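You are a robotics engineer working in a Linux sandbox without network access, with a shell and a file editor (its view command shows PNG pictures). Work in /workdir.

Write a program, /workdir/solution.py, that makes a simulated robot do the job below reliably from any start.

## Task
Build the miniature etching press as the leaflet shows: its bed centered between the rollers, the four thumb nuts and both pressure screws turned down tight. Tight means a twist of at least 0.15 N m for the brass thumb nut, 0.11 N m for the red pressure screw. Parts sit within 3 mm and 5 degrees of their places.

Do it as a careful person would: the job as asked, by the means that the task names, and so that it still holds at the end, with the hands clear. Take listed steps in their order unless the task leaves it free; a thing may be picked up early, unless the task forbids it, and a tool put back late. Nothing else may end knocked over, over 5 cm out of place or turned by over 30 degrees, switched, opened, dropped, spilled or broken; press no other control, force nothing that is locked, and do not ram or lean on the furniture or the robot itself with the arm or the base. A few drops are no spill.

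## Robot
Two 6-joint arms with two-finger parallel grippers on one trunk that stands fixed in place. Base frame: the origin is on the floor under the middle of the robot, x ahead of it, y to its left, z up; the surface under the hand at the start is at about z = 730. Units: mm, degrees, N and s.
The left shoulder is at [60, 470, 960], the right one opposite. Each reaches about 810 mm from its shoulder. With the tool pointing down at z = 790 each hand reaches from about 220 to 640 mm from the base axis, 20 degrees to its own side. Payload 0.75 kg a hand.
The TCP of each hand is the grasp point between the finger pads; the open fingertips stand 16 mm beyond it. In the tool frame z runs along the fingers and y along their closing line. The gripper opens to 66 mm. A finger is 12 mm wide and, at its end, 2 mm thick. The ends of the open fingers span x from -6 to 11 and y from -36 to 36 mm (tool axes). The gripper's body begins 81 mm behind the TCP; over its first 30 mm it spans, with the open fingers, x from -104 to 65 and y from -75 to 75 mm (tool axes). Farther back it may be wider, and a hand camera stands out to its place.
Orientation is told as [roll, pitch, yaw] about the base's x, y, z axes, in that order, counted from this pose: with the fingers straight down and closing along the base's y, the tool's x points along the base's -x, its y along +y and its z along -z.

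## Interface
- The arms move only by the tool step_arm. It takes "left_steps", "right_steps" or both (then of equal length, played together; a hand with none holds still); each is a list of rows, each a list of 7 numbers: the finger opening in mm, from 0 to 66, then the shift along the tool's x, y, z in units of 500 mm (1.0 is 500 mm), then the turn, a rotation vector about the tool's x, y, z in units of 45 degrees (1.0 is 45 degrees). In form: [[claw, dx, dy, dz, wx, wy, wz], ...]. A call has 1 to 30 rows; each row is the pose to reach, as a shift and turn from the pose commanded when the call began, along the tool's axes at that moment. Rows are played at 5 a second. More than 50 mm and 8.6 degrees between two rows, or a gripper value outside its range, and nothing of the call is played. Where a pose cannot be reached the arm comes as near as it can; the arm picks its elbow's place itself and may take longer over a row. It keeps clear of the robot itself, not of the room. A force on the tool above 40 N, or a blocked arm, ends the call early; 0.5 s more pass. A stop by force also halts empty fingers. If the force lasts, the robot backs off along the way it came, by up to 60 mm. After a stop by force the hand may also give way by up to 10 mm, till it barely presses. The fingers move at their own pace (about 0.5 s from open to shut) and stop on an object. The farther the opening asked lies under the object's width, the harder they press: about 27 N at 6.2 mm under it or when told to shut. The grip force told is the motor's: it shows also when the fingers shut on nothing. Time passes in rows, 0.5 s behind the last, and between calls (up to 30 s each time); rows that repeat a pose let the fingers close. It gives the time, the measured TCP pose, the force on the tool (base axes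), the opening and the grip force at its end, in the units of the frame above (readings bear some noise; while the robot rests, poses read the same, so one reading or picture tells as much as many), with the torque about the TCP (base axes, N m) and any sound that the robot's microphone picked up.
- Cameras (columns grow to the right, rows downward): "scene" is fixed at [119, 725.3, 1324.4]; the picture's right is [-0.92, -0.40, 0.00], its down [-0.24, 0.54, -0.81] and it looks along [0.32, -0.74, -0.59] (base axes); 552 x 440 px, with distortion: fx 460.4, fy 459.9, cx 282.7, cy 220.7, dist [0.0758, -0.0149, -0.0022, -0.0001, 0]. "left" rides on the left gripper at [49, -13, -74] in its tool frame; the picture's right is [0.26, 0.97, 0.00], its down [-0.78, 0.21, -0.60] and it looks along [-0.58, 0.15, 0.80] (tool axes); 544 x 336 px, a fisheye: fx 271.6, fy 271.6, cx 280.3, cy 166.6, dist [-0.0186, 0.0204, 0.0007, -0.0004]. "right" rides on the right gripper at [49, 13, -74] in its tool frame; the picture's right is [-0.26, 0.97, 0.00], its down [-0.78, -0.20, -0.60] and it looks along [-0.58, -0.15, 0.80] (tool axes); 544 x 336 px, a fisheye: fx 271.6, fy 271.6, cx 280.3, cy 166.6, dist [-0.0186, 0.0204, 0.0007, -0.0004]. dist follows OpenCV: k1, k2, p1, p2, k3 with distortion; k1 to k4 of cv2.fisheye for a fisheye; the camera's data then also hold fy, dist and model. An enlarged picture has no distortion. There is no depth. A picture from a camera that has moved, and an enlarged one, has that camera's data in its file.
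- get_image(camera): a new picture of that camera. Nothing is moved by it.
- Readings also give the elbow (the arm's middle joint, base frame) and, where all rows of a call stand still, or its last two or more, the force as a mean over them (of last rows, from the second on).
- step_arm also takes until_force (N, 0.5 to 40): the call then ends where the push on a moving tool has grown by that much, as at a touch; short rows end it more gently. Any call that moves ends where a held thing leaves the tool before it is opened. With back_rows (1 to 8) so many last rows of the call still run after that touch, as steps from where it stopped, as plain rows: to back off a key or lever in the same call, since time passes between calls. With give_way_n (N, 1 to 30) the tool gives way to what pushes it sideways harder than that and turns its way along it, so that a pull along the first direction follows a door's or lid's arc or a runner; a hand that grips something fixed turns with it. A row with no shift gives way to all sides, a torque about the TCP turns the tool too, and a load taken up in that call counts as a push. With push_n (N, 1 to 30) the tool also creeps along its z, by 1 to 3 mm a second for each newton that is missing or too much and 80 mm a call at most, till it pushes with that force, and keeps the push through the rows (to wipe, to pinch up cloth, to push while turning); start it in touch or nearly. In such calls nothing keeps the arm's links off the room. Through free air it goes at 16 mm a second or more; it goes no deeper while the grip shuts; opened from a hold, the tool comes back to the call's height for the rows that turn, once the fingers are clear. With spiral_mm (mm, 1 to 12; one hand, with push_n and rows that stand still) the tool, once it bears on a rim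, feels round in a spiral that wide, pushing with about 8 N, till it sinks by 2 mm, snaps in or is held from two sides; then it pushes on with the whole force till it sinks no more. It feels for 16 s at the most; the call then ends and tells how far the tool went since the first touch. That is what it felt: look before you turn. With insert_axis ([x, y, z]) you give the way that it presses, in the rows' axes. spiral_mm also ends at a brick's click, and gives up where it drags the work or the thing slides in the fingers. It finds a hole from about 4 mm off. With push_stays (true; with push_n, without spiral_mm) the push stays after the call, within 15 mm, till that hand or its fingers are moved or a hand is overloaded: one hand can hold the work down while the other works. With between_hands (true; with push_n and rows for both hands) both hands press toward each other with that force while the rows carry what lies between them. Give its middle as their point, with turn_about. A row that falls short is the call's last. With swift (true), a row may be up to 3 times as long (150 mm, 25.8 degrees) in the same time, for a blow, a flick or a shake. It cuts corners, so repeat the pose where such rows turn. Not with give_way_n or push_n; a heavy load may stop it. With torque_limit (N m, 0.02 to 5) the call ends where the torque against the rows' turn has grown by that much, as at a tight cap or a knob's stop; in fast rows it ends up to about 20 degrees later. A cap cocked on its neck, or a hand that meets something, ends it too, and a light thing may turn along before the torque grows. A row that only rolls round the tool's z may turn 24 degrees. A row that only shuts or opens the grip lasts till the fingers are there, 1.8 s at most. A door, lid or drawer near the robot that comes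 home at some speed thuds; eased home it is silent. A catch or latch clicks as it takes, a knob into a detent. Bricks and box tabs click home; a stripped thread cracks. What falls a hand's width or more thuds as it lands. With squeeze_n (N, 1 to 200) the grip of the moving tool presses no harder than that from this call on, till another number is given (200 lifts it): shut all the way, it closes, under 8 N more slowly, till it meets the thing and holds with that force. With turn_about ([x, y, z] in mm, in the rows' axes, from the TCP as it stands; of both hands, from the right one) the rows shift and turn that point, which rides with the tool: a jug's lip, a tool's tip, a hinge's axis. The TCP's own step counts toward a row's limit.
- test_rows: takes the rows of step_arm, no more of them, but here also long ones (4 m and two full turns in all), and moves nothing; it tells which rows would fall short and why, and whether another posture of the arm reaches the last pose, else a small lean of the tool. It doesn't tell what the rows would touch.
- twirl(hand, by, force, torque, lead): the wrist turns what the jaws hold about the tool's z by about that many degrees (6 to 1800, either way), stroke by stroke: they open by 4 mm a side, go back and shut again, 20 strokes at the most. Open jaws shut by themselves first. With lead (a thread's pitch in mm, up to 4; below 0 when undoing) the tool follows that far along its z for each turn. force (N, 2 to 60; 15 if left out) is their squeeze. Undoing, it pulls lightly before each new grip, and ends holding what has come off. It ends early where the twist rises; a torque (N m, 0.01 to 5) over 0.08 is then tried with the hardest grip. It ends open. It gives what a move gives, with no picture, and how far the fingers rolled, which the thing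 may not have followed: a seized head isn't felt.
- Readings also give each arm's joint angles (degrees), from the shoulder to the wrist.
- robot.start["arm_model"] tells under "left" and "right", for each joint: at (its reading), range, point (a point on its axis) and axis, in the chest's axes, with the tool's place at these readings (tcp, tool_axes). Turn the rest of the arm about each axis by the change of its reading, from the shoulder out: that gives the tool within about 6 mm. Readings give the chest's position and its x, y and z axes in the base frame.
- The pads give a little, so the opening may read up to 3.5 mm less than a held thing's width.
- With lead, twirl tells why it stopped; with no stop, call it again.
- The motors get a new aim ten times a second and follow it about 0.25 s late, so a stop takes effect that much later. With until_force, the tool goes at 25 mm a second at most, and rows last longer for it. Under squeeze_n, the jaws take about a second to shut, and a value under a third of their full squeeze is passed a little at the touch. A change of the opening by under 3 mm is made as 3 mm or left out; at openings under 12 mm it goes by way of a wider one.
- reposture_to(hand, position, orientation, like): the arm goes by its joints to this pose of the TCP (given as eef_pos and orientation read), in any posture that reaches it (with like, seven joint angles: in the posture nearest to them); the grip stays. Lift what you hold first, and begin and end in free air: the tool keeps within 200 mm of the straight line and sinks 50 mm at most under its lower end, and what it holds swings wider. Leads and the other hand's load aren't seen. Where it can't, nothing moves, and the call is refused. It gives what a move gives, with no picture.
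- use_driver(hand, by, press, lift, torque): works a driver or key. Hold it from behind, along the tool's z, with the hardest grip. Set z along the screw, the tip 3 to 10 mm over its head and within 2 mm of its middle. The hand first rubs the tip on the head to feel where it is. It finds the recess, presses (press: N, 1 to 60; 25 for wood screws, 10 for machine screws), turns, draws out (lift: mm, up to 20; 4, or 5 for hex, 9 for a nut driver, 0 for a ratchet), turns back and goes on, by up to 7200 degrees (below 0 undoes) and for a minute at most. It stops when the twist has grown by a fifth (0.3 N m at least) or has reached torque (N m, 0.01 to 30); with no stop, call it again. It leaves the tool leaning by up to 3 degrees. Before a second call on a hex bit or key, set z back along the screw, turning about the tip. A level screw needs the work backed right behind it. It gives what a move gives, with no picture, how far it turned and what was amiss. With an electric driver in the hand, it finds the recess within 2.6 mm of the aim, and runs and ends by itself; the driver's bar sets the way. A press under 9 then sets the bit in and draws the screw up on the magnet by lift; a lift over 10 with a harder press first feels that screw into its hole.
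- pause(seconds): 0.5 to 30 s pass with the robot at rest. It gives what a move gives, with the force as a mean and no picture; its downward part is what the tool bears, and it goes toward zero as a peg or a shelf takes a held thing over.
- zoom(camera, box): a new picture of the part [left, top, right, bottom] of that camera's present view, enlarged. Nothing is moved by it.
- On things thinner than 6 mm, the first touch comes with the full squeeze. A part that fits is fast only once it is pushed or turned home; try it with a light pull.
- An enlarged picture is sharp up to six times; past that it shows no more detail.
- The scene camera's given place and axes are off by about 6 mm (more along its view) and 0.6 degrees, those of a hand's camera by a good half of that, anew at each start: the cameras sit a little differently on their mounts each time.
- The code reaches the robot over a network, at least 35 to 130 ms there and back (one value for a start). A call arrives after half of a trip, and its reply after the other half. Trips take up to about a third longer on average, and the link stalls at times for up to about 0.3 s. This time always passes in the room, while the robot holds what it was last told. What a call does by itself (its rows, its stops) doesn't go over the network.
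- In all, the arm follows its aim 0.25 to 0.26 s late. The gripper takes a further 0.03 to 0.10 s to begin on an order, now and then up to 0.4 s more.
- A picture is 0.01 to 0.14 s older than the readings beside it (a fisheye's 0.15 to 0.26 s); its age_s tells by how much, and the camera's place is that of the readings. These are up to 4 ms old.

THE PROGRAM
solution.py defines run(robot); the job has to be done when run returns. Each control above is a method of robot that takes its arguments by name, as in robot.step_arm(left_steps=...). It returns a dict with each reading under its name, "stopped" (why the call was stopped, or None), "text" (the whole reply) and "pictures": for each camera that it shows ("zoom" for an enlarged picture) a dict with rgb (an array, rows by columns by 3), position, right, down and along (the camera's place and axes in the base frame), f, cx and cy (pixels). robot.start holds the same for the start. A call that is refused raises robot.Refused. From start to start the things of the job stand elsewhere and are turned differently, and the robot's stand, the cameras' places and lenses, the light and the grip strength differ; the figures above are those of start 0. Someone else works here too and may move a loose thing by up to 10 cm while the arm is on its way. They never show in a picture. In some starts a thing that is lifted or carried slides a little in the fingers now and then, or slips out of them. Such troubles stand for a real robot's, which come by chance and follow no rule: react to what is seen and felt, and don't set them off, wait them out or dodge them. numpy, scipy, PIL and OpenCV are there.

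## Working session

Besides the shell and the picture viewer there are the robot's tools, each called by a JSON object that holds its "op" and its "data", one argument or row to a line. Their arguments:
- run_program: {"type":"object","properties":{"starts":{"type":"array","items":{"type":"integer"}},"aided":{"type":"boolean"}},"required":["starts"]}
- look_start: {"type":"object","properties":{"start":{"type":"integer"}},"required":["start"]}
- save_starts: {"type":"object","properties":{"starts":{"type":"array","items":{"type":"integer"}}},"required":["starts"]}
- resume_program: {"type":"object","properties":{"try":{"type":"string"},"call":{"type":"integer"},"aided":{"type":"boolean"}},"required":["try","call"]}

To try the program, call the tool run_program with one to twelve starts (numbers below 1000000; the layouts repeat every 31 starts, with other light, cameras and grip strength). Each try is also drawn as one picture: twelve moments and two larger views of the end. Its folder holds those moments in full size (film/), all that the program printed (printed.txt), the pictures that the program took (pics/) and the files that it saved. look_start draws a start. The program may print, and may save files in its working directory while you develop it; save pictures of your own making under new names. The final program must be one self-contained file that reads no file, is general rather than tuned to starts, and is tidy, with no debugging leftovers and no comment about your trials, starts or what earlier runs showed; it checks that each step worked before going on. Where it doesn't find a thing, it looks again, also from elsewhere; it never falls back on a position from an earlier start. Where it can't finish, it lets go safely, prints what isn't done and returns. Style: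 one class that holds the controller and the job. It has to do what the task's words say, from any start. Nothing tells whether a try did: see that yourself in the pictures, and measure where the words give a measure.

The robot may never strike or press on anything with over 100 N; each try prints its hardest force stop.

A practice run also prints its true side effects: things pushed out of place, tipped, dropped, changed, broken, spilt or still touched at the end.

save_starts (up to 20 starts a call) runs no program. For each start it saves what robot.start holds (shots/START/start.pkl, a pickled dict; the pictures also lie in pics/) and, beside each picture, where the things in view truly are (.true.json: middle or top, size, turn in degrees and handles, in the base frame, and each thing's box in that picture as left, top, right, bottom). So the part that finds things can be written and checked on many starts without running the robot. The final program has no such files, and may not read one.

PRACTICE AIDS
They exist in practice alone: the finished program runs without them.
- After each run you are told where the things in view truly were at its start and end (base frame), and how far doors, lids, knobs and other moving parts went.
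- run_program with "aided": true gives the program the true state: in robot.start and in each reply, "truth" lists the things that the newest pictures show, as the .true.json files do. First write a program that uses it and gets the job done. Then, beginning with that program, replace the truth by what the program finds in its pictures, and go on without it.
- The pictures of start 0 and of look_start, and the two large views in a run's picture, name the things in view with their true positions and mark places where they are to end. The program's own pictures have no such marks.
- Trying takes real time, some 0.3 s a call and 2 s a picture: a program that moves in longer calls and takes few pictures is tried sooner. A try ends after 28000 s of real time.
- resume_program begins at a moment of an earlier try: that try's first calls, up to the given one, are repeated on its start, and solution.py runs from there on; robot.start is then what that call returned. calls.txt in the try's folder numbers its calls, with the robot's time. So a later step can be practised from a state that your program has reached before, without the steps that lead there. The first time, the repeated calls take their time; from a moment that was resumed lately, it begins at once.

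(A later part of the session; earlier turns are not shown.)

```bash
cd /workdir && cat src/e_look.py
```

```text
    # ------------------------------------------------------------ looking

    def zoom(self, arm, point, radius):
        """An enlarged picture of what lies within radius of a point given in the camera's axes."""
        u, v = project(arm.lens, point)[0]
        half = np.clip(272 * radius / norm(point), 36, 166)
        u, v = np.clip(u, half, 543 - half), np.clip(v, half, 335 - half)
        box = [int(u - half), int(v - half), int(u + half), int(v + half)]
        return make_view(self.call('zoom', camera=arm.name, box=box)['pictures']['zoom'])

    def zoom_on(self, arm, thing, doubt):
        return self.zoom(arm, apply(inv(self.camera(arm)), thing.pose[:3, 3]), 1.1 * thing.kind.shape.radius + doubt + 4)

    def calibrate_eye(self, arm):
        """Finds how the camera sits on the hand from the fingers in its picture."""
        self.set_opening(arm, 30)
        fingers, nominal = tip_shape(self.width(arm)), inv(EYES[arm.name])
        view = self.zoom(arm, nominal[:3, 3], 45)
        best = max((fit(view, fingers, pose, (), stiffness((5, 5, 5, .35, .35, .35)), (20, 16, 12, 8, 5, 3, 2, 2), nominal)
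                    for pose in search(view, fingers, [nominal @ shift(z=z) for z in (-5, 0, 5)], (), 70, blur=8)),
                   key=lambda found: found.score)
        if best.score > .7:
            arm.eye = inv(best.pose)
        self.set_opening(arm, 66)
        return best.score > .7

    def vantage(self, arm, point, distance, turn=0., lean=0.):
        """A tool pose that shows the point between the open fingers, leaning out as far as the reach asks."""
        across = np.cross(np.subtract(point, shoulder(arm.side)), UP)
        for more in range(0, 80, 3):
            pose = twist([0, 0, 0, *unit(across) * (lean + more)]) @ rot('z', turn) @ DOWN
            pose = placed(pose, point - pose[:3, :3] @ (arm.eye[:3, 3] + distance * unit([-.4, 0, 1])))
            if norm(wrist(arm.side, pose)) < REACH - 10:
                break
        return pose

    def blockers(self, arm, thing):
        """What may hide a thing from the camera, in the camera's axes."""
        back = inv(self.camera(arm))
        found = [(finger_shape(self.width(arm)), inv(arm.eye), .8)]
        for other in self.things:
            if other is arm.held and other is not thing:
                found.append((other.kind.shape, inv(arm.eye) @ arm.grip, .5))
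            elif other is not thing and not (thing.kind is REST and other.host is thing) and norm((other.pose - thing.pose)[:3, 3]) < 200:
                found.append((other.kind.shape, back @ other.pose, .3))
        return found

    def recognise(self, arm, view, thing, poses, doubt, tilt=2.):
        """The best fit of a thing near one of the poses, which may be off by doubt mm, and how well the colours agree."""
        shape, back, blockers = thing.shape, inv(self.camera(arm)), self.blockers(arm, thing)
        poses = [back @ pose for pose in poses]
        scale = view.f[0] / norm(poses[0][:3, 3])
        wide = doubt > 2 and (len(poses) > 1 or doubt * scale > 12)
        if wide:
            poses = search(view, shape, poses, blockers, int(min(doubt * scale, 200)) + 4, keep=min(len(poses), 5))
        slack = (10, 10, 2 * tilt, tilt, tilt, 15) if doubt > 2 else (doubt, doubt, doubt / 2, tilt, tilt, tilt)
        fits = [fit(view, shape, pose, blockers, stiffness(slack, inv(back) @ pose),
                    (16, 12, 8, 5, 3, 2, 2, 2) if wide else (8, 5, 3, 2, 2, 2)) for pose in poses]
        found = max(fits, key=lambda found: found.score * min(len(found.points) / 40, 1), default=Record(score=0., good=False))
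        if fits and (thing is self.frame or thing.kind is REST and found.score > .35 or found.score < .65 and self.knows(thing) and not thing.host):
            found = polish(view, shape, found, blockers, stiffness((10, 10, 4, 2, 2, 4), inv(back) @ found.pose))
        if fits:
            masks = colours(view, arm.table)
            found.tint, found.bare = (share_on(mask, view, found.pose, found.points)
                                      for mask in (grown(masks[thing.kind.colour], 4), ~grown(~masks['table'], 3)))
            found.good = (found.score > thing.kind.merit - .05 and found.tint >= thing.kind.tint and len(found.points) > 25
                          and found.bare < (.45 if found.score > .72 else .25))
        return found

    def absorb(self, arm, found, thing):
        """Corrects the belief about the joints by a fit of a thing whose height and tilt are known.

        A sight of the frame that the joints can't explain means that it has been moved.
        """
        sight = unit(inv(found.pose)[:3, 3]) * norm(found.pose[:3, 3]) * .004
        noise = np.linalg.inv(found.information) + np.diag([.15] * 3 + [.1 if thing is self.frame else 1.5] * 3) ** 2
        noise[:3, :3] += np.outer(sight, sight)
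        whiten, root = np.linalg.cholesky(np.linalg.inv(noise)).T, np.linalg.cholesky(self.doubt)
        joints, known = self.read_joints(arm), placed(thing.pose, [0, 0, thing.pose[2, 3]])
        seen = self.camera(arm) @ found.pose
        turn = untwist(seen @ inv(known))[5]

        def unpack(x):
            belief = self.belief + root @ x[:15]
            if thing is self.frame:
                return belief, shift(*belief[12:14], TABLE) @ rot('z', belief[14])
            return belief, shift(*(seen[:2, 3] + x[15:17])) @ rot('z', turn + x[17]) @ known

        def misfit(x):
            belief, pose = unpack(x)
            camera = forward(arm.side, joints + belief[arm.slots]) @ arm.eye
            return np.r_[whiten @ untwist(inv(camera @ found.pose) @ pose), x[:15], x[15:] / 100]

        solved = least_squares(misfit, np.zeros(18), method='lm')
        if thing is self.frame and solved.cost > 7 and self.doubt[12, 12] < 50:
            self.loosen_frame(10, 8)
            return self.absorb(arm, found, thing)
        self.belief, thing.pose = unpack(solved.x)
        self.doubt = root @ np.linalg.inv(solved.jac.T @ solved.jac)[:15, :15] @ root.T
        self.settle()
        return 2 * solved.cost

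    def settle(self):
        """Moves the frame to where it is believed to be, and with it and the roller rest what rides on them."""
        self.frame.pose = shift(*self.belief[12:14], TABLE) @ rot('z', self.belief[14])
        for thing in self.things:
            if thing.host:
                thing.pose = thing.host.pose @ thing.seat

    def loosen_frame(self, mm, degrees):
        self.doubt[12:, 12:] += np.diag([mm, mm, degrees]) ** 2

    def see_frame(self, arm, doubt=10., turns=(0,), tilt=2.):
        view = self.zoom(arm, apply(inv(self.camera(arm)) @ self.frame.pose, [0, 0, 45]), 105 + doubt)
        for doubt, turns in (doubt, turns), (doubt + 15, sorted({*turns, -10, -5, 5, 10})):
            found = self.recognise(arm, view, self.frame, [self.frame.pose @ rot('z', turn) for turn in turns], doubt, tilt)
            if found.score > .6 and len(found.points) > (35 if doubt > 3 else 15):
                self.absorb(arm, found, self.frame)
                return True
        return False

    def see(self, arm, thing, doubt=10.):
        """Finds a thing again near where it is believed to rest."""
        if thing is self.frame:
            self.loosen_frame(.5, .3)
            return self.see_frame(arm, doubt)
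        if thing.host is self.frame:
            return self.see_seated(arm, thing, 4. if self.see(arm, self.frame, doubt) else 6.)
        if thing.host:
            return self.see(arm, thing.host, doubt)
        if thing.kind is REST:
            thing.shape = rest_shape(*(other.kind.cradle for other in self.things if other.host is thing))
        found = self.recognise(arm, self.zoom_on(arm, thing, doubt), thing, [thing.pose], max(doubt, 3))
        if found.good:
            self.absorb(arm, found, thing)
        return found.good

    def see_seated(self, arm, thing, doubt, others=()):
        """Measures how a part lies in the frame, trying other likely places too; a view that leaves it open doesn't count."""
        view = self.zoom_on(arm, thing, doubt)
        starts = [(thing.pose, slack) for slack in {min(doubt, 2), doubt}] + [(self.frame.pose @ other, 2) for other in others]
        found = max((self.recognise(arm, view, thing, [pose], slack, slack / 2) for pose, slack in starts),
                    key=lambda found: found.good * found.score)
        seen = found.good and np.linalg.inv(found.information).diagonal()[:3].max() < (6 if thing.kind in (NUT, SCREW) else 1.7)
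        if seen:
            thing.pose = self.camera(arm) @ found.pose
            thing.seat = inv(self.frame.pose) @ thing.pose
        return seen

    def see_neighbours(self, arm, thing):
        """Finds again what stands close by a thing, so that the room between them is known from one view."""
        for other in self.things:
            if (other is not thing and other is not thing.host and not other.host
                    and gap(thing.kind.shape, thing.pose, other.kind.shape, other.pose, 30) < 25):
                self.see(arm, other, 12)

    def see_held(self, arm, doubt=4.):
        """Measures how the held part sits in the fingers; it may have slid or turned between them."""
        shape, back, arm.held.pose = arm.held.kind.shape, inv(arm.eye), self.tool(arm) @ arm.grip
        view = self.zoom(arm, apply(back, arm.grip[:3, 3]), 1.1 * shape.radius + 6)
        blockers, stiff = self.blockers(arm, arm.held), stiffness((3, .7, 3, 2, 8, 3), arm.grip)
        slid = [back @ shift(x, 0, z) @ arm.grip for x, z in ((0, 0), (-2.5, 0), (2.5, 0), (0, 2.5))]
        turned = [back @ shift(z=16) @ rot('y', a) @ shift(z=-16) @ arm.grip for a in range(-20, 21, 5)]
        starts = [(pose, (6, 4)) for pose in slid]
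        starts += [(pose, (12, 8)) for pose in slid[:1] + search(view, shape, turned, blockers, int(doubt * view.f[0] / 105), keep=3)]
        fits = [fit(view, shape, pose, blockers, stiff, (*reaches, 5, 3, 2, 2, 2, 2)) for pose, reaches in starts]
        found = max(fits, key=lambda found: found.score + .02 * (found is fits[0]))
        self.trace_held(arm, view, found)
        seen = found.score > min(.5, arm.held.kind.merit - .05)
        if seen:
            arm.grip = nearest_alike(arm.held.kind, arm.eye @ found.pose, arm.grip)
        return seen

    def overview(self, arm):
        """A whole picture, where each of its pixels meets the table's level, and which of them do so nearby."""
        view, camera = make_view(self.call('get_image', camera=arm.name)['pictures'][arm.name]), self.camera(arm)
        ground = ground_points(view, camera)
        cells = cells_of(ground)
        return view, ground, ((cells > 0) & (cells < MAP_SIZE)).all(2) & (np.linalg.norm(ground - camera[:3, 3], axis=2) < 620)

    def learn_table(self, arm):
        view, _, near = self.overview(arm)
        arm.table = np.median(view.tone[near & (view.tone[..., 0] > 4.5)][:, 1:], axis=0)

    def patches(self, arm):
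        """Patches of colour in a whole picture that no known thing explains, largest first."""
        (view, ground, near), camera = self.overview(arm), self.camera(arm)
        masks = colours(view, arm.table)
        self.bare[tuple(cells_of(ground[near & ~grown(~masks['table'], 1)]).T)] = True
        for thing in self.things:
            pose = inv(camera) @ thing.pose
            body = silhouette(view, thing.kind.shape, pose)
            shown = body.sum() > 40 and near[body].all() and inside(view, project(view, apply(pose, thing.kind.shape.corners))).all()
            if shown and thing is not self.frame and not thing.host and masks['table'][body].mean() > .75:
                self.forget(thing)
        size = np.abs(np.cross(np.gradient(ground, axis=0), np.gradient(ground, axis=1))[..., 2])
        found = []
        covers = [(thing.kind, grown(silhouette(view, thing.kind.shape, inv(camera) @ thing.pose), 3)) for thing in self.things]
        for colour in sorted({kind.colour for kind in KINDS}):
            mask = masks[colour] & near
            for kind, cover in covers:
                if kind is not BLOCK or colour != SCREW.colour:
                    mask &= ~cover
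            mask = cv2.morphologyEx(mask.astype(np.uint8), cv2.MORPH_OPEN, np.ones((2, 2), np.uint8)) > 0
            boss = masks['brass'] & (colour == BRIDGE.colour)
            count, labels = cv2.connectedComponents(grown(mask | boss, 3).astype(np.uint8))
            for label in np.flatnonzero(np.bincount(labels[mask], size[mask], count) > 40):
                patch = (labels == label) & mask
                around = grown(patch, 7) & ~grown(patch, 4)
                if (masks['table'] | masks['wood'])[around].mean() > .4 and patch.sum() > 12:
                    ray = camera[:3, :3] @ rays(view, np.argwhere(patch).mean(0)[::-1])[0]
                    found.append(Record(colour=colour, area=size[patch].sum(), ray=ray,
                                        spot=camera[:3, 3] + ray * (TABLE + 10 - camera[2, 3]) / ray[2]))
        return sorted(found, key=lambda patch: -patch.area)

    def guesses(self, kind, patch, rest):
        """Poses in which a thing of that kind would make this patch of colour."""
        poses = []
        for turn in range(0, 360, 10 if kind.shape.radius < 60 else 5):
            pose = shift(z=TABLE) @ rot('z', turn) @ rest
            if poses and difference(kind, pose, poses[0])[1] < 2:
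                break
            spot = apply(pose, kind.middle)
            poses.append(shift(*(patch.spot + patch.ray * (spot[2] - patch.spot[2]) / patch.ray[2] - spot)) @ pose)
        return poses

    def loads(self, kind):
        """The sets of rollers that may lie on a thing of that kind, the fullest first; one that was lost may lie elsewhere."""
        rollers = [roller for roller in self.missing() if kind is REST and roller in (WHEEL, ROLLER)]
        return [load for count in (2, 1, 0) for load in combinations(rollers, count)
                if all(roller in load or roller.name in self.last_places for roller in rollers)]

    def face_wheel(self, arm, view, rest, found):
        """A fit of the rollers' rest that is turned so that the handwheel falls on red."""
        red = grown(colours(view, arm.table)[WHEEL.colour], 4)
        for turn in HALF_TURN:
            other = self.recognise(arm, view, rest, [self.camera(arm) @ found.pose @ turn], 2)
            if other.score and share_on(red, view, other.pose, other.points[other.points[:, 1] < -60]) > .6:
                return other
        return Record(score=0.)

    def identify(self, arm, patch, kinds):
        """Looks closely at a patch of colour and adds the thing that makes it, if it is of one of the kinds."""
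        trials = [(kind, load, np.allclose(rest[2], kind.rests[0][2]) and load == self.loads(kind)[0], self.guesses(kind, patch, rest))
                  for kind in kinds if kind.colour == patch.colour and kind.area[0] < patch.area < kind.area[1]
                  for rest in kind.rests for load in self.loads(kind)]
        if not trials:
            return
        radius = max(kind.shape.radius * (1.7 if kind is WHEEL else 1.1) for kind, *_ in trials)
        view = self.zoom(arm, apply(inv(self.camera(arm)), patch.spot), radius + 15)
        masks, results = colours(view, arm.table), []
        for kind, load, usual, poses in trials:
            thing = a_thing(kind, poses[0])
            if load:
                thing.shape = rest_shape(*(roller.cradle for roller in load))
            found = self.recognise(arm, view, thing, poses, 6 + .3 * kind.shape.radius)
            if found.score and WHEEL in load:
                found = self.face_wheel(arm, view, thing, found)
            if found.score:
                body, seen = silhouette(view, thing.shape, found.pose), self.camera(arm) @ found.pose
                thing.pose = min(poses, key=lambda pose: norm(untwist(inv(pose) @ seen)[3:]) + abs(pose[2, 3] - seen[2, 3]))
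                found.inside = (masks[patch.colour] & body).sum() / ((masks[patch.colour] & grown(body, 20)).sum() + 1)
                results.append((found.good * found.score * found.inside * (1 if usual else .85), found, thing, load))
        if results:
            merit, found, thing, load = max(results, key=lambda result: result[0])
            self.trace(arm, view, found, thing, patch, results)
            if merit > thing.kind.merit and found.whole > .7 and len(found.points) > 40 and self.admit(arm, found, thing):
                self.things += [a_thing(roller, shift(roller.cradle, 0, CRADLE), thing) for roller in load]

    def admit(self, arm, found, thing):
        """Adds a new thing, unless a larger one stands in that place; smaller ones there were seen wrongly."""
        pose = placed(self.camera(arm) @ found.pose, [*(self.camera(arm) @ found.pose)[:2, 3], thing.pose[2, 3]])
        rivals = [other for other in self.things if other.host is not self.frame and {other.kind.name, thing.kind.name} != {SCREW.name, BLOCK.name}
                  and norm((other.pose - pose)[:3, 3]) < 200 and gap(thing.shape, pose, other.kind.shape, other.pose, 1) < -2]
        if any(other.kind.shape.radius >= thing.kind.shape.radius for other in rivals):
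            return False
        for other in rivals:
            self.forget(other)
        self.absorb(arm, found, thing)
        self.things.append(thing)
        return True

    def forget(self, thing):
        gone = [other for other in self.things if other is thing or other.host is thing]
        self.last_places.update({other.kind.name: other.pose[:2, 3] for other in gone})
        self.things = [other for other in self.things if all(other is not one for one in gone)]

    def knows(self, thing):
        return any(other is thing for other in self.things)

    def missing(self):
        return [kind for kind in KINDS if sum(thing.kind is kind for thing in self.things) < kind.count]

    def table_outline(self):
        """The corners of as much of the table's top as has been seen."""
        bare = cv2.morphologyEx(self.bare.astype(np.uint8), cv2.MORPH_CLOSE, np.ones((3, 3), np.uint8))
        cells = np.argwhere(cv2.morphologyEx(bare, cv2.MORPH_OPEN, np.ones((7, 7), np.uint8)))
        return cv2.convexHull((MAP_CORNER + CELL * (cells + .5)).astype(np.float32))

    def scan(self, arm):
        """Looks for the things that are missing in what the camera now shows."""
        patches, outline = self.patches(arm), self.table_outline()
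        for patch in patches:
            if (patch.ray[2] < -.68 and cv2.pointPolygonTest(outline, patch.spot[:2].tolist(), True) > 4
                    and not any(norm(bridge.pose[:3, 3] - patch.spot) < 20 for bridge in self.loose(BRIDGE))):
                self.identify(arm, patch, [kind for kind in self.missing() if kind not in (WHEEL, ROLLER) or self.loose(REST)])

    def loose(self, kind):
        return [thing for thing in self.things if thing.kind is kind and thing.host is not self.frame]

    def look_for(self, kind):
        """Looks round the place where a thing was last lost, then everywhere."""
        self.empty_hands()
        place = self.last_places.setdefault(kind.name, self.middle)
        for rest in self.loose(REST) if kind in (WHEEL, ROLLER) else ():
            self.forget(rest)
        arm = self.left if place[1] > 0 else self.right
        for distance, turn in (260, 0), (340, -70), (340, 60):
            if kind in self.missing():
                self.travel(arm, self.vantage(arm, [*place, TABLE], distance, turn * arm.side, -15))
                self.scan(arm)
        if kind in self.missing():
            self.survey()

    def find_frame(self, arm):
        """Looks for the frame in a whole picture."""
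        known, self.things = self.things, []
        patches, self.things = self.patches(arm), known
        for patch in patches:
            if patch.colour == FRAME.colour and patch.area > FRAME.area[0] / 2:
                before, self.belief[12:] = self.belief[12:].copy(), [*self.guesses(FRAME, patch, FRAME.rests[0])[0][:2, 3], 0]
                self.loosen_frame(60, 30)
                self.settle()
                if self.see_frame(arm, 50, range(-60, 61, 8), 8):
                    return True
                self.belief[12:] = before
                self.settle()
        return False

    def view_frame(self, arm):
        """Looks at the frame from well above, wherever it has got to."""
        self.travel(arm, self.vantage(arm, apply(self.frame.pose, [0, 0, 40]), 310, -25 * arm.side))
        self.loosen_frame(10, 5)
        if not (self.see_frame(arm, 30, (-8, 0, 8), 4) or self.find_frame(arm)):
            raise RuntimeError("the frame can't be found")

    def calibrate(self):
        """Finds the frame, and from it how far the readings of both arms are off."""
        self.things = []
        for arm in self.arms:
            self.reposture(arm, shift(330, 400 * arm.side, TABLE + 270) @ rot('y', 15) @ DOWN)
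        for arm in self.arms:
            self.calibrate_eye(arm)
            for x, y in (270, 70), (270, -20), (340, 150), (400, 40):
                self.travel(arm, shift(x, y * arm.side, TABLE + 260) @ rot('y', 10) @ DOWN)
                self.learn_table(arm)
                if self.see_frame(arm, 70, range(-12, 13, 6), 8) if self.things else self.find_frame(arm):
                    self.things, self.middle = [self.frame], self.frame.pose[:2, 3]
                    break
            else:
                raise RuntimeError("the frame can't be found")
            for turn, lean in (-70, 0), (35, 25), (-25, 0):
                self.travel(arm, self.vantage(arm, apply(self.frame.pose, [0, 0, 40]), 290, turn * arm.side, lean))
                self.see_frame(arm, 30, (-4, 0, 4), 4)

    def survey(self):
        """Looks over the table till every thing is found."""
        x0, y0 = self.middle
        for turn, distance in (0, 370), (-60, 300), (50, 300):
            for arm in self.arms:
                for x, y in (-170, 30), (-130, 260), (90, 300), (90, 130):
                    if self.missing() or not turn:
                        self.travel(arm, self.vantage(arm, [x0 + x, y0 + y * arm.side, TABLE], distance, turn * arm.side, -15))
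                        self.scan(arm)
            if not self.missing():
                return

    def trace(self, *args):
        pass

    def trace_held(self, *args):
        pass
```

```bash
cd /workdir && sed -n 1,290p src/f_plan.py
```

```text
    # ------------------------------------------------------------ choosing grasps

    def strain(self, arm, tool):
        """How awkward a tool pose is for the arm; infinite where it is out of reach."""
        if tool[2, 2] > -.62 or not self.reaches(arm, tool):
            return np.inf
        joints = inverse(arm.side, tool)
        return ((angle(-tool[:3, 2], UP) / 22) ** 2 + max(0., norm(wrist(arm.side, tool)) - 560) / 25
                + (joints[3] / 70) ** 2 + (joints[5] / 160) ** 4)

    def is_free(self, arm, tool, opening, thing, margin=2.5):
        """Whether the hand can come straight down to this pose without touching anything but the thing."""
        hand = hand_shape(round(opening))
        if apply(tool, hand.corners)[:, 2].min() < TABLE + .5 or gap(hand, self.aim(arm, tool), PLATFORM, np.eye(4), 7) < 6:
            return False
        return all(gap(hand, shift(z=up) @ tool, other.kind.shape, other.pose, margin + 1) > margin
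                   for other in self.things if other is not thing and (thing is None or other.host is not thing)
                   and norm(other.pose[:2, 3] - tool[:2, 3]) < 250
                   for up in (0, 20, 45))

    def easiest(self, arm, tools, opening, thing, margin=2.5, bound=np.inf):
        """The least awkward of the tool poses that is free, with its cost."""
        for cost, tool in sorted(((self.strain(arm, tool), tool) for tool in tools), key=lambda option: option[0])[:30]:
            if cost < bound and self.is_free(arm, tool, opening, thing, margin):
                return cost, tool
        return np.inf, None

    def easiest_goal(self, arm, thing, grip, width, goals, bound=np.inf):
        """Of the goals, each a cost and a pose, the one that a thing held like this is best brought to."""
        best = None
        for extra, goal in goals:
            if extra < bound:
                tools = [goal @ turn @ inv(grip) for turn in thing.kind.alike]
                cost, tool = self.easiest(arm, tools, width + 5, thing, .5, bound - extra)
                if tool is not None:
                    bound, best = extra + cost, tool @ grip
        return (np.inf if best is None else bound), best

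    def plan(self, thing, choices, goals):
        """The best way to take a thing so that it can be brought to one of the goals."""
        options, best = [], Record(cost=np.inf)
        for arm, grasp in product(self.arms, choices):
            tools = [thing.pose @ turn @ grasp.tool for turn in thing.kind.alike]
            options.append((grasp.cost + min(self.strain(arm, tool) for tool in tools), arm, grasp, tools))
        for least, arm, grasp, tools in sorted(options, key=lambda option: option[0]):
            if least >= best.cost:
                break
            cost, tool = self.easiest(arm, tools, min(grasp.width + 14, 66), thing)
            if tool is not None:
                cost += grasp.cost
                cost += self.easiest_goal(arm, thing, grasp.grip, grasp.width, goals, best.cost - cost)[0]
                if cost < best.cost:
                    best = Record(cost=cost, arm=arm, thing=thing, width=grasp.width, tool=inv(thing.pose) @ tool, grip=grasp.grip)
        return best

    def room_for(self, thing):
        """For each cell of the table: how far it is from other things, from unseen ground and from the frame's ways."""
        free = cv2.morphologyEx(self.bare.astype(np.uint8), cv2.MORPH_CLOSE, np.ones((3, 3), np.uint8))
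        for other in sorted(self.things, key=lambda other: other is not thing):
            outline = cv2.convexHull(cells_of(apply(other.pose, other.kind.shape.corners))[:, ::-1].astype(np.int32))
            cv2.fillConvexPoly(free, outline, int(other is thing))
        x, y = self.frame.pose[:2, 3]
        (_, low), (far, high) = cells_of(np.array([[0, min(y, -25) - 95], [x + 105, max(y, 0) + 85]]))
        free[:far, low:high] = 0
        return cv2.distanceTransform(free, cv2.DIST_L2, 5) * CELL

    def resting_places(self, thing):
        """Free poses to put a thing aside in, each with a cost: upright, or else lying so that it can be stood up next."""
        kind, goals, room = thing.kind, [], self.room_for(thing)
        if kind is SCREW:
            goals = [(0., holder.pose @ hole.pose) for holder in self.loose(BLOCK) for hole in self.free_holes(holder, thing)]
        spots = np.array(list(product(range(260, 620, 20), range(-480, 481, 20), [TABLE])))
        away = np.min([np.linalg.norm((spots - shoulder(side))[:, :2], axis=1) for side in (-1, home_side(kind))], axis=0)
        for rest in kind.rests[kind is SCREW:]:
            for turn in range(0, 360, 360 if kind is NUT and rest[2, 2] > .9 else 30) if rest[2, 2] > -.9 else ():
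                pose = rot('z', turn) @ rest
                cells = cells_of(spots[:, None] + apply(pose, edges(kind.shape, 16.)[0]))
                free = room[cells[..., 0], cells[..., 1]].min(1)
                costs = np.maximum(np.abs(away - 400) - 65, 0) / 25 + np.maximum(45 - free, 0) / 10 + 1e3 * (free < 16)
                for side in 1, -1:
                    for k in np.argsort(costs + 1e3 * (spots[:, 1] * side < 0))[:3]:
                        if costs[k] < 1e3 and spots[k, 1] * side > 0:
                            awry = abs(wrap(heading(pose[:2, 2]) - heading(shoulder(side) - spots[k])))
                            goals.append((costs[k] + (0 if rest[2, 2] > .9 else 30 + awry / 15), shift(*spots[k]) @ pose))
        return sorted(goals, key=lambda goal: goal[0])

    def free_holes(self, holder, screw):
        return [hole for hole in HOLES if all(other is screw or norm((holder.pose @ hole.pose - other.pose)[:3, 3]) > 15
                                              for other in self.loose(SCREW))]

    # ------------------------------------------------------------ taking and letting go

    def hover(self, arm, tool, thing):
        """Brings the hand near a grasp, with the thing in view."""
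        for back in 70, 55, 40, 25:
            pose = self.drawn_in(arm, shift(z=70 - back) @ tool @ shift(z=-back))
            if self.is_free(arm, pose, arm.opening, thing):
                break
        self.travel(arm, pose)

    def close_in(self, plan):
        """Brings the open fingers round a thing as planned, by sight."""
        self.empty_hands()
        arm, thing, before = plan.arm, plan.thing, plan.thing.pose
        arm.opening = min(plan.width + 14, 66)
        self.hover(arm, before @ plan.tool, thing)
        for attempt in range(6):
            if not self.see(arm, thing, 3 if attempt else 18):
                if thing.host is not self.frame or not any(self.sightings(arm, thing)):
                    self.forget(thing)
                raise RuntimeError('the %s is not where it was' % thing.kind.name)
            if not attempt:
                self.scan(arm)
            tool = nearest_alike(thing.kind, thing.pose, before) @ plan.tool
            if not self.is_free(arm, tool, arm.opening, thing, 1.):
                self.see_neighbours(arm, thing)
            if not self.is_free(arm, tool, arm.opening, thing, 1.):
                raise RuntimeError('there is no room for the fingers')
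            if attempt and norm((tool - self.tool(arm))[:2, 3]) < .9 + .2 * attempt:
                break
            top = apply(thing.pose, thing.kind.shape.corners * [1, thing.kind is not WHEEL, 1])[:, 2].max()
            clear = min(top + 4 - apply(tool, [0, 0, 16])[2], 22)
            self.hop(arm, shift(z=clear) @ tool, share=.6 if attempt else 1.)
        if self.sink(arm, (self.tool(arm) - tool)[2, 3]) > 2.5:
            raise RuntimeError('the fingers met something')

    def grip(self, plan):
        """Shuts the fingers on a thing as planned."""
        arm, thing = plan.arm, plan.thing
        self.close_in(plan)
        self.set_opening(arm, 0)
        if abs(self.width(arm) - plan.width + 1) > 3:
            if thing.host is not self.frame:
                self.forget(thing)
            raise RuntimeError('the grasp missed')
        arm.held, arm.span = thing, self.width(arm)
        arm.grip = aligned(nearest_alike(thing.kind, inv(self.tool(arm)) @ thing.pose, plan.grip), plan.grip[1, :3], [0, 1, 0])
        arm.grip[1, 3] = plan.grip[1, 3]

    def take(self, plan):
        """Grips a thing, lifts it and measures how it sits in the fingers."""
        arm = plan.arm
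        self.grip(plan)
        arm.held.host = None
        self.doubt[arm.slots, arm.slots] += np.eye(6) * .15
        self.rise(arm, 40)
        self.check_hold(arm)

    def holds(self, arm):
        return arm.held is not None and abs(self.width(arm) - arm.span) < 4

    def check_hold(self, arm):
        if not (self.holds(arm) and (self.see_held(arm) or self.see_held(arm, 12))):
            raise RuntimeError('the part has slipped')

    def let_go(self, arm):
        """Opens the fingers, at first so little that a roller can't get away, and draws them straight up."""
        self.relax(arm)
        thing, arm.held = arm.held, None
        thing.pose = self.tool(arm) @ arm.grip
        for more in 3.5, 9:
            self.set_opening(arm, min(arm.span + more, 66))
        self.rise(arm, 40)

    def place_aside(self, arm):
        """Where to set the held thing down: as it rests best, or else just as it hangs in the fingers."""
        places = self.resting_places(arm.held)
        _, goal = self.easiest_goal(arm, arm.held, arm.grip, arm.span, places)
        if goal is not None:
            return goal
        tools = [placed(turn @ DOWN, pose[:3, 3]) for _, pose in places for turn in SPINS[::4]]
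        _, tool = self.easiest(arm, [shift(z=TABLE + 1 - self.lowest(arm, tool)) @ tool for tool in tools], arm.span + 5, arm.held, 12)
        if tool is None:
            raise RuntimeError('there is no place to put the %s' % arm.held.kind.name)
        return tool @ arm.grip

    def put_aside(self, arm):
        """Sets the held thing down on a free spot, a screw in its block if it can."""
        thing, arm.goal = arm.held, self.place_aside(arm)
        if thing.kind is SCREW and arm.goal[2, 3] > TABLE + 26:
            holder = self.loose(BLOCK)[0]
            self.insert(arm, holder, min(HOLES, key=lambda hole: norm((holder.pose @ hole.pose - arm.goal)[:3, 3])))
        else:
            self.travel(arm, shift(z=60) @ arm.goal @ inv(arm.grip))
            self.check_hold(arm)
            self.hop(arm, shift(z=8) @ arm.goal @ inv(arm.grip))
            self.sink(arm, (self.tool(arm) @ arm.grip - arm.goal)[2, 3] + 2, 3)
        self.let_go(arm)
        thing.pose = placed(arm.goal, [*thing.pose[:2, 3], arm.goal[2, 3]])
        if not self.see(arm, thing, 8):
            self.forget(thing)

    def empty_hands(self):
        for arm in self.arms:
            if arm.held:
                self.put_aside(arm)

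    def plan_relay(self, thing):
        return self.plan(thing, thing.kind.handles or thing.kind.grasps, self.resting_places(thing))

    def inspect(self, thing):
        """Takes a close look at a thing and its neighbours."""
        arm = self.left if thing.pose[1, 3] > 0 else self.right
        self.travel(arm, self.vantage(arm, thing.pose[:3, 3], 250, -30 * arm.side, -15))
        if self.see(arm, thing, 18):
            self.see_neighbours(arm, thing)
        elif thing.host is not self.frame:
            self.forget(thing)

    def relay(self, things):
        """Moves whichever of the things is easiest to a better place."""
        plan = min((self.plan_relay(thing) for thing in things), key=lambda plan: plan.cost)
        if plan.cost == np.inf:
            for thing in things:
                self.inspect(thing)
            raise RuntimeError('the %s is out of reach' % things[0].kind.name)
        self.take(plan)
        self.put_aside(plan.arm)

    # ------------------------------------------------------------ bringing the frame into reach

    def stretch(self, frame):
        """How far a wrist must be from its shoulder to work at all seats; a hand may lean a little unless it has to screw."""
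        return max(norm(apply(frame @ seat.pose, [0, 0, seat.entry + HAND + 15]) - shoulder(home_side(seat.kind))) - lean
                   for seats, lean in ((LAID, 12), (SCREWED, 0)) for seat in seats)

    def in_the_way(self, start, way, margin):
        """The things that the frame would come near on a straight way."""
        poses = [shift(*np.multiply(way, share)) @ start for share in np.linspace(0, 1, int(norm(way) / 40) + 2)]
        return [thing for thing in self.things if thing is not self.frame and thing.host is not self.frame and any(
            gap(FRAME.shape, pose, thing.kind.shape, thing.pose, margin + 1) < margin for pose in poses
            if norm((pose - thing.pose)[:2, 3]) < 130 + thing.kind.shape.radius)]

    def hemmed_in(self, way):
        """The things that would be much harder to take once the frame has gone that way and the press is built."""
        near = [thing for thing in self.things if thing.kind.handles and not thing.host
                and norm((thing.pose - self.frame.pose)[:2, 3] - way) < 170 + thing.kind.shape.radius]
        now, things = [self.plan_relay(thing).cost for thing in near], self.things
        self.things = things + [a_thing(seat.kind, seat.pose, self.frame) for seat in LAID + SCREWED if seat.kind is not LOWER]
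        self.belief[12:14] += way
        self.settle()
        then = [self.plan_relay(thing).cost for thing in near]
        self.things = things
        self.belief[12:14] -= way
        self.settle()
        return [thing for thing, before, after in zip(near, now, then) if after > before + 3]

    def station(self, start):
        """How good the best place to work is that the frame can be shoved to sideways, and its y."""
        options = [(max(self.stretch(shift(y=way) @ start), EASY) + abs(way) / 20 + 6 * (way != 0), way)
                   for way in [0, *range(-240, -7, 4), *range(8, 241, 4)]]
        for cost, way in sorted(options):
            first = np.sign(way) * 8
            if way == 0 or all(thing.kind.handles for thing in self.in_the_way(shift(y=first) @ start, (0, way - first), 12)):
                return cost, start[1, 3] + way

    def nearest_x(self):
        """How near the robot the frame is best brought, without leaving the table."""
        edge = MAP_CORNER[0] + CELL * np.argmax(self.bare.sum(1) > self.bare.sum(1).max() / 3)
        options = [(self.station(placed(self.frame.pose, [x, self.frame.pose[1, 3], TABLE]))[0] - x / 4, x)
                   for x in {max(x, edge + 50) for x in (TOW_END, 298, 284, 270)}]
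        return min(min(options)[1], self.frame.pose[0, 3])

    def handle_for(self, way):
        """The arm, its opening and the tool's pose in the frame's axes with which to move the frame along x or y."""
        if way[0]:
            tools = grasps((68.1 if self.frame.pose[0, 3] + way[0] < TOW_END - 1 else -68.1, 0, 32), 26, 90, (0, -10, 10))
        else:
            side = -np.sign(way[1])
            tools = grasps((0, side * 59, 21), 66, 90, (side * 23, side * 30, side * 40))
        start = self.frame.pose
        ends = start, shift(*way) @ start
        options = [(grasp.cost + sum(self.strain(arm, end @ grasp.tool) for end in ends), arm, grasp) for arm, grasp in product(self.arms, tools)]
        for cost, arm, grasp in sorted(options, key=lambda option: option[0]):
            if (cost < np.inf and self.is_free(arm, start @ grasp.tool, grasp.width, None)
                    and self.is_free(arm, ends[1] @ grasp.tool, grasp.width, self.frame)):
                return arm, grasp.width, grasp.tool
        raise RuntimeError('the frame is out of reach')

    def drive(self, arm, way, lift):
        """Forces the tool along a level line in short steps, steering the soft arm by where it has got to."""
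        start, ahead, command = self.tool(arm)[:3, 3], unit([*way, 0]), shift(z=lift) @ arm.command
        for _ in range(int(norm(way) / 10) + 8):
            off = self.tool(arm)[:3, 3] - start
            left = norm(way) - off @ ahead
            if left < 2:
                break
            off -= ahead * (off @ ahead)
            ease = 0 if lift else np.clip(.5 * (self.reading[arm.name + '_ft_force'][2] + 1) - .4 * off[2], -5, 7)
            command = shift(*(ahead * min(max(left, 5), 11) - off * [.6, .6, 0] + ease * UP)) @ command
```

```bash
cd /workdir && sed -n 291,520p src/f_plan.py; cat src/g_job.py
```

```text
            self.play(arm, [blend(arm.command, command, .5), command])

    def move_frame(self, way):
        """Tows the frame by a wall, easing its weight, or shoves it sideways with both fingertips."""
        arm, arm.opening, handle = self.handle_for(way)
        towing = way[0] != 0
        self.travel(arm, self.drawn_in(arm, shift(z=110) @ self.frame.pose @ handle))
        self.scan(arm)
        if not self.see(arm, self.frame, 15) or self.in_the_way(self.frame.pose, way, 9):
            raise RuntimeError("the frame's way isn't clear")
        tool = self.frame.pose @ handle
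        self.hop(arm, self.drawn_in(arm, shift(z=80) @ tool), 20)
        for _ in range(2):
            self.hop(arm, shift(z=25) @ tool, 70, .6)
        if self.sink(arm, (self.tool(arm) - tool)[2, 3]) > 4:
            raise RuntimeError('the fingers met the frame')
        try:
            if towing:
                self.set_opening(arm, 0)
            self.drive(arm, way + unit(way) * (0 if towing else 6), 17 if towing else 0)
        finally:
            moved, arm.droop = (self.tool(arm) - tool)[:2, 3], DROOP
            self.glide(arm, [shift(*-unit(way) * (0 if towing else 6)) @ self.tool(arm)], 15)
            if towing:
                self.set_opening(arm, 26)
            self.rise(arm, 100)
            self.belief[12:14] += moved
            self.settle()
            self.loosen_frame(20, 15)
            self.see_frame(arm, 20, range(-24, 25, 6))

    def bring_frame(self, axis, goal):
        """Clears the frame's way and moves it to that x or y."""
        self.empty_hands()
        for _ in range(16):
            for kind in self.missing():
                self.look_for(kind)
            way = np.eye(2)[axis] * (goal - self.frame.pose[axis, 3])
            if norm(way) < 6 or axis == 0 and way[0] > 0:
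                way = np.zeros(2)
            elif axis == 0 and goal < TOW_END < self.frame.pose[0, 3] - 20:
                way[0] += TOW_END - goal
            blockers = [thing for thing in self.in_the_way(self.frame.pose, way, 14) if thing.kind.handles] or self.hemmed_in(way)
            if blockers:
                self.relay(blockers)
            elif way.any():
                self.move_frame(way)
            else:
                return
        raise RuntimeError("the frame didn't come")

    # ------------------------------------------------------------ putting parts in place

    def miss(self, arm, host, seat):
        """How far the held part is shifted and turned from its place, in the base's axes."""
        place, pose = self.place_for(arm, host, seat), self.tool(arm) @ arm.grip
        return np.r_[(pose - place)[:3, 3], untwist(nearest_alike(seat.kind, pose, place) @ inv(place))[3:]]

    def place_for(self, arm, host, seat):
        return nearest_alike(seat.kind, host.pose @ seat.pose, arm.goal)

    def over(self, arm, host, seat, height):
        """The tool's pose with the held part so high over its place."""
        return shift(z=height) @ self.place_for(arm, host, seat) @ inv(arm.grip)

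    def lower_in(self, arm, host, seat):
        """Lowers the held part lightly. An upper bearing is edged past the plain roller's end, and the fingers stay above that."""
        drop = seat.drop
        if seat.kind is UPPER:
            drop = ROLLER_TOP + 2.5 - apply(self.over(arm, host, seat, 0), finger_shape(19).corners)[:, 2].min()
        for height in sorted({max(seat.entry - 4, drop), drop}, reverse=True):
            if seat.kind is UPPER and height == drop:
                self.play(arm, [shift(y=2.5 * np.sign(seat.pose[1, 3])) @ arm.command])
            if self.sink(arm, self.miss(arm, host, seat)[2] - height, 3) > (4.5 if seat.kind is SCREW and height == drop else 1.8):
                return False
        return seat.kind is not ROLLER or abs(self.miss(arm, host, seat)[1]) < .8

    def insert(self, arm, host, seat):
        """Lines the held part up by sight and lowers it lightly, anew each time it lands on an edge."""
        low = (host.pose @ seat.pose)[2, 3] + seat.entry + seat.kind.shape.corners[:, 2].min()
        rise, high = max(30., apply(host.pose, host.kind.shape.corners)[:, 2].max() + 3 - low), False
        self.travel(arm, self.drawn_in(arm, self.over(arm, host, seat, seat.entry + rise + 10)))
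        for attempt in range(20):
            if attempt < 2 or attempt % 3 == 0:
                self.check_hold(arm)
                if not self.see(arm, host, 2 if attempt else 12) and not attempt:
                    raise RuntimeError("the %s can't be seen" % host.kind.name)
            miss = self.miss(arm, host, seat)
            was_high, high = high, attempt > 0 and miss[2] > seat.entry + 7
            if was_high and high:
                raise RuntimeError("something lies in the %s's place" % seat.kind.name)
            if attempt and not high and norm(miss[:2]) < 1.1 and norm(miss[3:]) < 2:
                if self.lower_in(arm, host, seat):
                    return
                self.rise(arm, max(seat.entry + 6 - self.miss(arm, host, seat)[2], 0))
            if not attempt and rise > 30:
                self.hop(arm, self.drawn_in(arm, self.over(arm, host, seat, seat.entry + rise - 15)), 20)
            self.hop(arm, self.over(arm, host, seat, seat.entry + 3), rise, .5 if attempt else 1.)
        raise RuntimeError("the %s doesn't go in" % seat.kind.name)

    def fetch(self, seat):
        """Takes a part for the seat in hand, after moving it to a handier place if need be."""
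        goals = [(0., shift(z=seat.drop) @ self.frame.pose @ seat.pose)]
        for _ in range(6):
            things = [thing for thing in self.things if thing.kind is seat.kind and not thing.done]
            things = [thing for thing in things if thing.host is self.frame] or things
            if not things:
                raise RuntimeError("no %s can be found" % seat.kind.name)
            least = min(grasp.cost + self.easiest_goal(arm, things[0], grasp.grip, grasp.width, goals)[0]
                        for arm, grasp in product(self.arms, seat.kind.grasps))
            if least == np.inf:
                raise RuntimeError("the %s's place isn't free" % seat.kind.name)
            arm = next((arm for arm in self.arms if arm.held), None)
            if arm:
                _, arm.goal = self.easiest_goal(arm, arm.held, arm.grip, arm.span, goals, least + 7)
                if arm.held.kind is seat.kind and arm.goal is not None:
                    return arm
                self.put_aside(arm)
                continue
            plans = [plan for plan in (self.plan(thing, seat.kind.grasps, goals) for thing in things) if plan.cost < least + 5]
            if plans:
                self.take(min(plans, key=lambda plan: plan.cost - plan.thing.pose[1, 3] * seat.pose[1, 3] / 2000))
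            else:
                self.relay(things)
        raise RuntimeError("no %s can be taken" % seat.kind.name)

    def sitter(self, seat):
        """The part that stands about in this place, if any."""
        return next((thing for thing in self.things if thing.kind is seat.kind and thing.host is self.frame
                     and norm((thing.seat - seat.pose)[:2, 3]) < 3 + seat.kind.shape.radius / 10
                     and difference(seat.kind, thing.seat, seat.pose)[1] < 8), None)

    def seek(self, seat):
        """Looks for a lost part of the seat's kind, on the table and then in the seat, and gives what stands there."""
        if seat.kind in self.missing() and not any(arm.held for arm in self.arms):
            self.look_for(seat.kind)
            if seat.kind in self.missing() and not self.sitter(seat):
                thing, raised = a_thing(seat.kind, seat.pose, self.frame), [shift(z=z) @ seat.pose for z in range(0, 13, 3)]
                if all(self.sightings(self.right, thing, others=raised)):
                    self.things.append(thing)
        return self.sitter(seat)

    def sightings(self, arm, thing, turns=(-60, 30, -20), others=()):
        """Looks at a part in the frame from one side after another (None: from here), and tells each time whether it showed."""
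        for turn in turns:
            if turn is not None:
                self.travel(arm, self.vantage(arm, thing.pose[:3, 3], 230, turn * arm.side))
            yield self.see(arm, self.frame, 3 if turn is None else 10) and self.see_seated(arm, thing, 4., others)

    def verdict(self, arm, thing, seat, turns):
        """Above zero if most views show the part in its place, below zero if most show it off."""
        votes, place = 0, nearest_alike(seat.kind, seat.pose, thing.seat)
        for seen in self.sightings(arm, thing, turns, [shift(z=height) @ place for height in (0, 3, 6)]):
            if seen:
                votes += 1 if is_home(thing.seat, seat) else -1
            if not -2 < votes < 1:
                break
        return votes

    def confirm(self, arm, thing, seat):
        """Checks that a part that has just been let go is in its place."""
        votes = self.verdict(arm, thing, seat, (None, -60, 30, -20, 60))
        thing.done = votes > 0
        if votes == 0 and not self.see_seated(arm, thing, 15):
            self.forget(thing)
        if not thing.done:
            raise RuntimeError("the %s isn't down in its place" % seat.kind.name)

    def plan_in_place(self, thing, choices):
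        plan = self.plan(thing, choices, [(0., thing.pose)])
        if plan.cost == np.inf:
            raise RuntimeError('the %s is out of reach' % thing.kind.name)
        return plan

    def slide(self, thing, seat):
        """Grips the bed or the plain roller where it lies, square to the frame, and slides it to its place."""
        plan = self.plan_in_place(thing, thing.kind.grasps)
        plan.tool = rot('z', untwist(inv(thing.seat) @ nearest_alike(seat.kind, seat.pose, thing.seat))[5]) @ plan.tool
        self.grip(plan)
        arm, arm.goal = plan.arm, thing.pose
        try:
            self.see_held(arm)
            for _ in range(12):
                miss = self.miss(arm, self.frame, seat)[:2]
                if norm(miss / seat.slack[:2]) < .4:
                    break
                self.play(arm, [shift(*-unit(miss) * np.clip(norm(miss), 1, 2)) @ arm.command])
        finally:
            self.let_go(arm)
        return arm

    def press_home(self, thing):
        """Presses a bearing down with the shut fingertips."""
        options = [(*self.easiest(arm, [thing.pose @ grasp.tool for grasp in PRESSES], 0, thing), arm) for arm in self.arms]
        _, tool, arm = min(options, key=lambda option: option[0])
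        if tool is None:
            raise RuntimeError('the %s is out of reach' % thing.kind.name)
        tool, arm.opening = inv(self.frame.pose) @ tool, 0
        self.travel(arm, self.drawn_in(arm, shift(z=60) @ self.frame.pose @ tool))
        self.see(arm, self.frame, 12)
        for share in 1, .6:
            self.hop(arm, shift(z=6) @ self.frame.pose @ tool, share=share)
        self.sink(arm, 18)
        self.rise(arm, 40)
        self.set_opening(arm, 40)
        return arm

    def lay(self, seat):
        """Puts a part in its place, or rights one that has come to lie nearly so, and checks it."""
        thing = self.seek(seat)
        height = (thing.seat - seat.pose)[2, 3] if thing else np.inf
        if (seat is BED_SEAT or seat is ROLLER_SEAT and self.sitter(FIRST_UPPER)) and height < seat.slack[2]:
            arm = self.slide(thing, seat)
        elif seat.kind is UPPER and height < 12:
            arm = self.press_home(thing)
        else:
            arm = self.fetch(seat)
            thing = arm.held
            self.insert(arm, self.frame, seat)
            self.let_go(arm)
        thing.host, thing.seat = self.frame, nearest_alike(seat.kind, seat.pose, inv(self.frame.pose) @ thing.pose)
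        self.confirm(arm, thing, seat)

    def recheck(self, seat):
        """Rights the bed or the plain roller if a later step has shifted it."""
        thing = self.sitter(seat)
        if not thing or self.verdict(self.right, thing, seat, (-60, 30, -20)) < 0:
            self.lay(seat)

    # ------------------------------------------------------------ turning nuts and screws down

    def roll(self, arm, degrees, pace=23., sinking=0., **options):
        """Sets the opening, then rolls the tool about its own axis; tells whether a rising twist ended that."""
        turns = np.linspace(0, degrees, int(abs(degrees) / pace) + 2)
        rows = [[float(arm.opening), 0, 0, sinking / 500, 0, 0, turn / 45] for turn in turns]
        reply = self.call('step_arm', **{arm.name + '_steps': rows}, **options)
        try:
            self.follow(arm, arm.command @ shift(z=sinking) @ rot('z', degrees), reply)
        except RuntimeError:
            if not re.search('torque grew|left the tool', reply['stopped'] or ''):
                raise
        return 'torque grew' in (reply['stopped'] or '')

    def roll_left(self, arm):
        """How far the wrist can still turn a thread down."""
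        return STROKE / 2 + arm.side * self.read_joints(arm)[5]

    def reach_head(self, thing):
        plan = self.plan_in_place(thing, thing.kind.grasps)
        self.close_in(plan)
        return plan.arm

    def tip_offset(self, arm, thing):
        """How far the fingertips are from where they should grip a head."""
        return apply(inv(thing.pose) @ self.tool(arm), [0, 0, 16]) - apply(thing.kind.grasps[0].tool, [0, 0, 16])

    def wind_back(self, arm, thing, seat, lift=0.):
        """Opens the fingers, rolls back for the next stroke and sees that they still stand round the head."""
        arm.opening = thing.kind.grasps[0].width + 13
        if norm(self.tip_offset(arm, thing)[:2]) < 7:
            self.roll(arm, self.roll_left(arm) - STROKE, sinking=-lift)
            if self.see_seated(arm, thing, 3.):
                off = self.tip_offset(arm, thing)
                if norm(off[:2]) < 4 and (seat.pose - thing.seat)[2, 3] - 4 < off[2] < 4 and angle(-self.tool(arm)[:3, 2], UP) < 4:
                    if off[2] > 1:
                        self.sink(arm, off[2], 0)
                    return arm
        self.rise(arm, 40)
        return self.reach_head(thing)

    def twist_by(self, arm, degrees):
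        """Rolls on a little and gives the torque against that, the wrist's own friction included."""
        self.roll(arm, degrees, 4)
        return self.reading[arm.name + '_moment'][2]

    def tighten(self, arm, kind, opening):
        """Turns a head on till the fingers slip on it, and tells whether that twist was enough.

        No torque stop is used here, since the hand swings back after one and would loosen the thread.
        """
        idle, twists = np.mean([self.twist_by(arm, 6) for _ in range(3)]), []
        arm.opening = opening
        for _ in range(18):
            against = self.twist_by(arm, 6) - idle
            if twists or against > .08:
                twists.append(against)
            tight = len(twists) > 2 and sorted(twists)[-2] > 1.2 * kind.tight
            if tight or len(twists) == 8:
                break
        self.set_opening(arm, kind.grasps[0].width + 13)
        return tight

    def turn_down(self, arm, thing, seat):
        """Turns a nut or screw down with a light grip till it bears, then tightens it."""
        light, bears = thing.kind.grasps[0].width - thing.kind.pinch, False
        openings = iter([light - .2] * 2 * (thing.kind is SCREW))
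        for _ in range(20):
            height, push = (thing.seat - seat.pose)[2, 3], 0.
            if bears and height < seat.slack[2]:
                if self.tighten(arm, thing.kind, next(openings, 0)):
                    return arm
                bears = False
            elif self.roll_left(arm) > 40:
                arm.opening, push = light, 1.2 * (height > 5)
                bears = self.roll(arm, self.roll_left(arm), sinking=push, torque_limit=.08)
            arm = self.wind_back(arm, thing, seat, 0 if bears else push)
        raise RuntimeError("the %s doesn't come tight" % thing.kind.name)

    def screw_on(self, seat):
        """Sets a nut or screw on its thread, with the camera facing the frame, and turns it down tight."""
        thing = self.seek(seat)
        if thing:
            arm = self.reach_head(thing)
        else:
            arm, place = self.fetch(seat), self.frame.pose @ seat.pose
            outward = (place - self.frame.pose)[:3, 3] * [1, 1, 0]
            arm.goal = min((place @ turn @ inv(arm.grip) for turn in SPINS),
                           key=lambda tool: self.strain(arm, tool) + angle(tool[:3, 0], outward) / 45) @ arm.grip
            self.insert(arm, self.frame, seat)
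            thing, arm.held = arm.held, None
            thing.host, thing.seat = self.frame, shift(z=seat.drop) @ seat.pose
            self.settle()
            if norm((self.tool(arm) - thing.pose)[:2, 3]) > 3 or angle(-self.tool(arm)[:3, 2], UP) > 3:
                arm = self.wind_back(arm, thing, seat)
        arm = self.turn_down(arm, thing, seat)
        self.rise(arm, 40)
        self.confirm(arm, thing, seat)

    # ------------------------------------------------------------ the job

    def recover(self, arm):
        """Gets a hand up and clear after something went wrong; it keeps only a part that it still holds."""
        if arm.held and not self.holds(arm):
            arm.held.pose = self.tool(arm) @ arm.grip
            self.forget(arm.held)
            arm.held = None
        if not arm.held and arm.opening < self.width(arm) + 3:
            self.set_opening(arm, min(self.width(arm) + 8, 66))
        if self.lowest(arm, self.tool(arm)) < CLEAR:
            self.rise(arm, CLEAR - self.lowest(arm, self.tool(arm)))

    def persist(self, step, *arguments, tries=12):
        """Does a step, anew from a safe state whenever it goes wrong, and now and then with a fresh look at the table."""
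        for attempt in range(tries):
            try:
                for arm in self.arms if attempt else ():
                    self.recover(arm)
                if attempt % 3 == 2 and self.things:
                    self.view_frame(self.right if self.left.held else self.left)
                if attempt in (4, 7, 10) and self.things and not any(arm.held for arm in self.arms):
                    self.things = [thing for thing in self.things if thing is self.frame or thing.host is self.frame]
                    self.survey()
                return step(*arguments)
            except (RuntimeError, ValueError, self.robot.Refused) as error:
                trouble = self.failed(error)
        raise RuntimeError(trouble)

    def failed(self, error):
        return error

    def place_frame(self):
        """Brings the frame to where both hands reach it with the fingers straight down."""
        self.bring_frame(0, self.nearest_x())
        self.bring_frame(1, self.station(self.frame.pose)[1])

    def withdraw(self, arm):
        """Sets down what a hand still holds and takes it well away."""
        if arm.held:
            self.put_aside(arm)
        self.park(arm)

    def build(self):
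        """Does the steps in the leaflet's order, and tells what is left undone."""
        steps = [('find the frame', self.calibrate), ('find the parts', self.survey), ('bring the frame into reach', self.place_frame)]
        for seat in LAID:
            steps.append(('put in the ' + seat.kind.name, self.lay, seat))
            if seat is FIRST_UPPER:
                steps.append(('check the plain roller', self.recheck, ROLLER_SEAT))
        steps.append(('check the bed', self.recheck, BED_SEAT))
        steps += [('turn down a ' + seat.kind.name, self.screw_on, seat) for seat in SCREWED]
        try:
            while steps:
                self.persist(*steps[0][1:])
                steps.pop(0)
        except RuntimeError as error:
            print('Stopped: %s. Not done: %s.' % (error, '; '.join(step[0] for step in steps)))
        for arm in self.arms:
            try:
                self.recover(arm)
                self.persist(self.withdraw, arm, tries=3)
            except RuntimeError as error:
                print('The %s hand is not clear: %s.' % (arm.name, error))


def run(robot):
    PressBuilder(robot).build()
```

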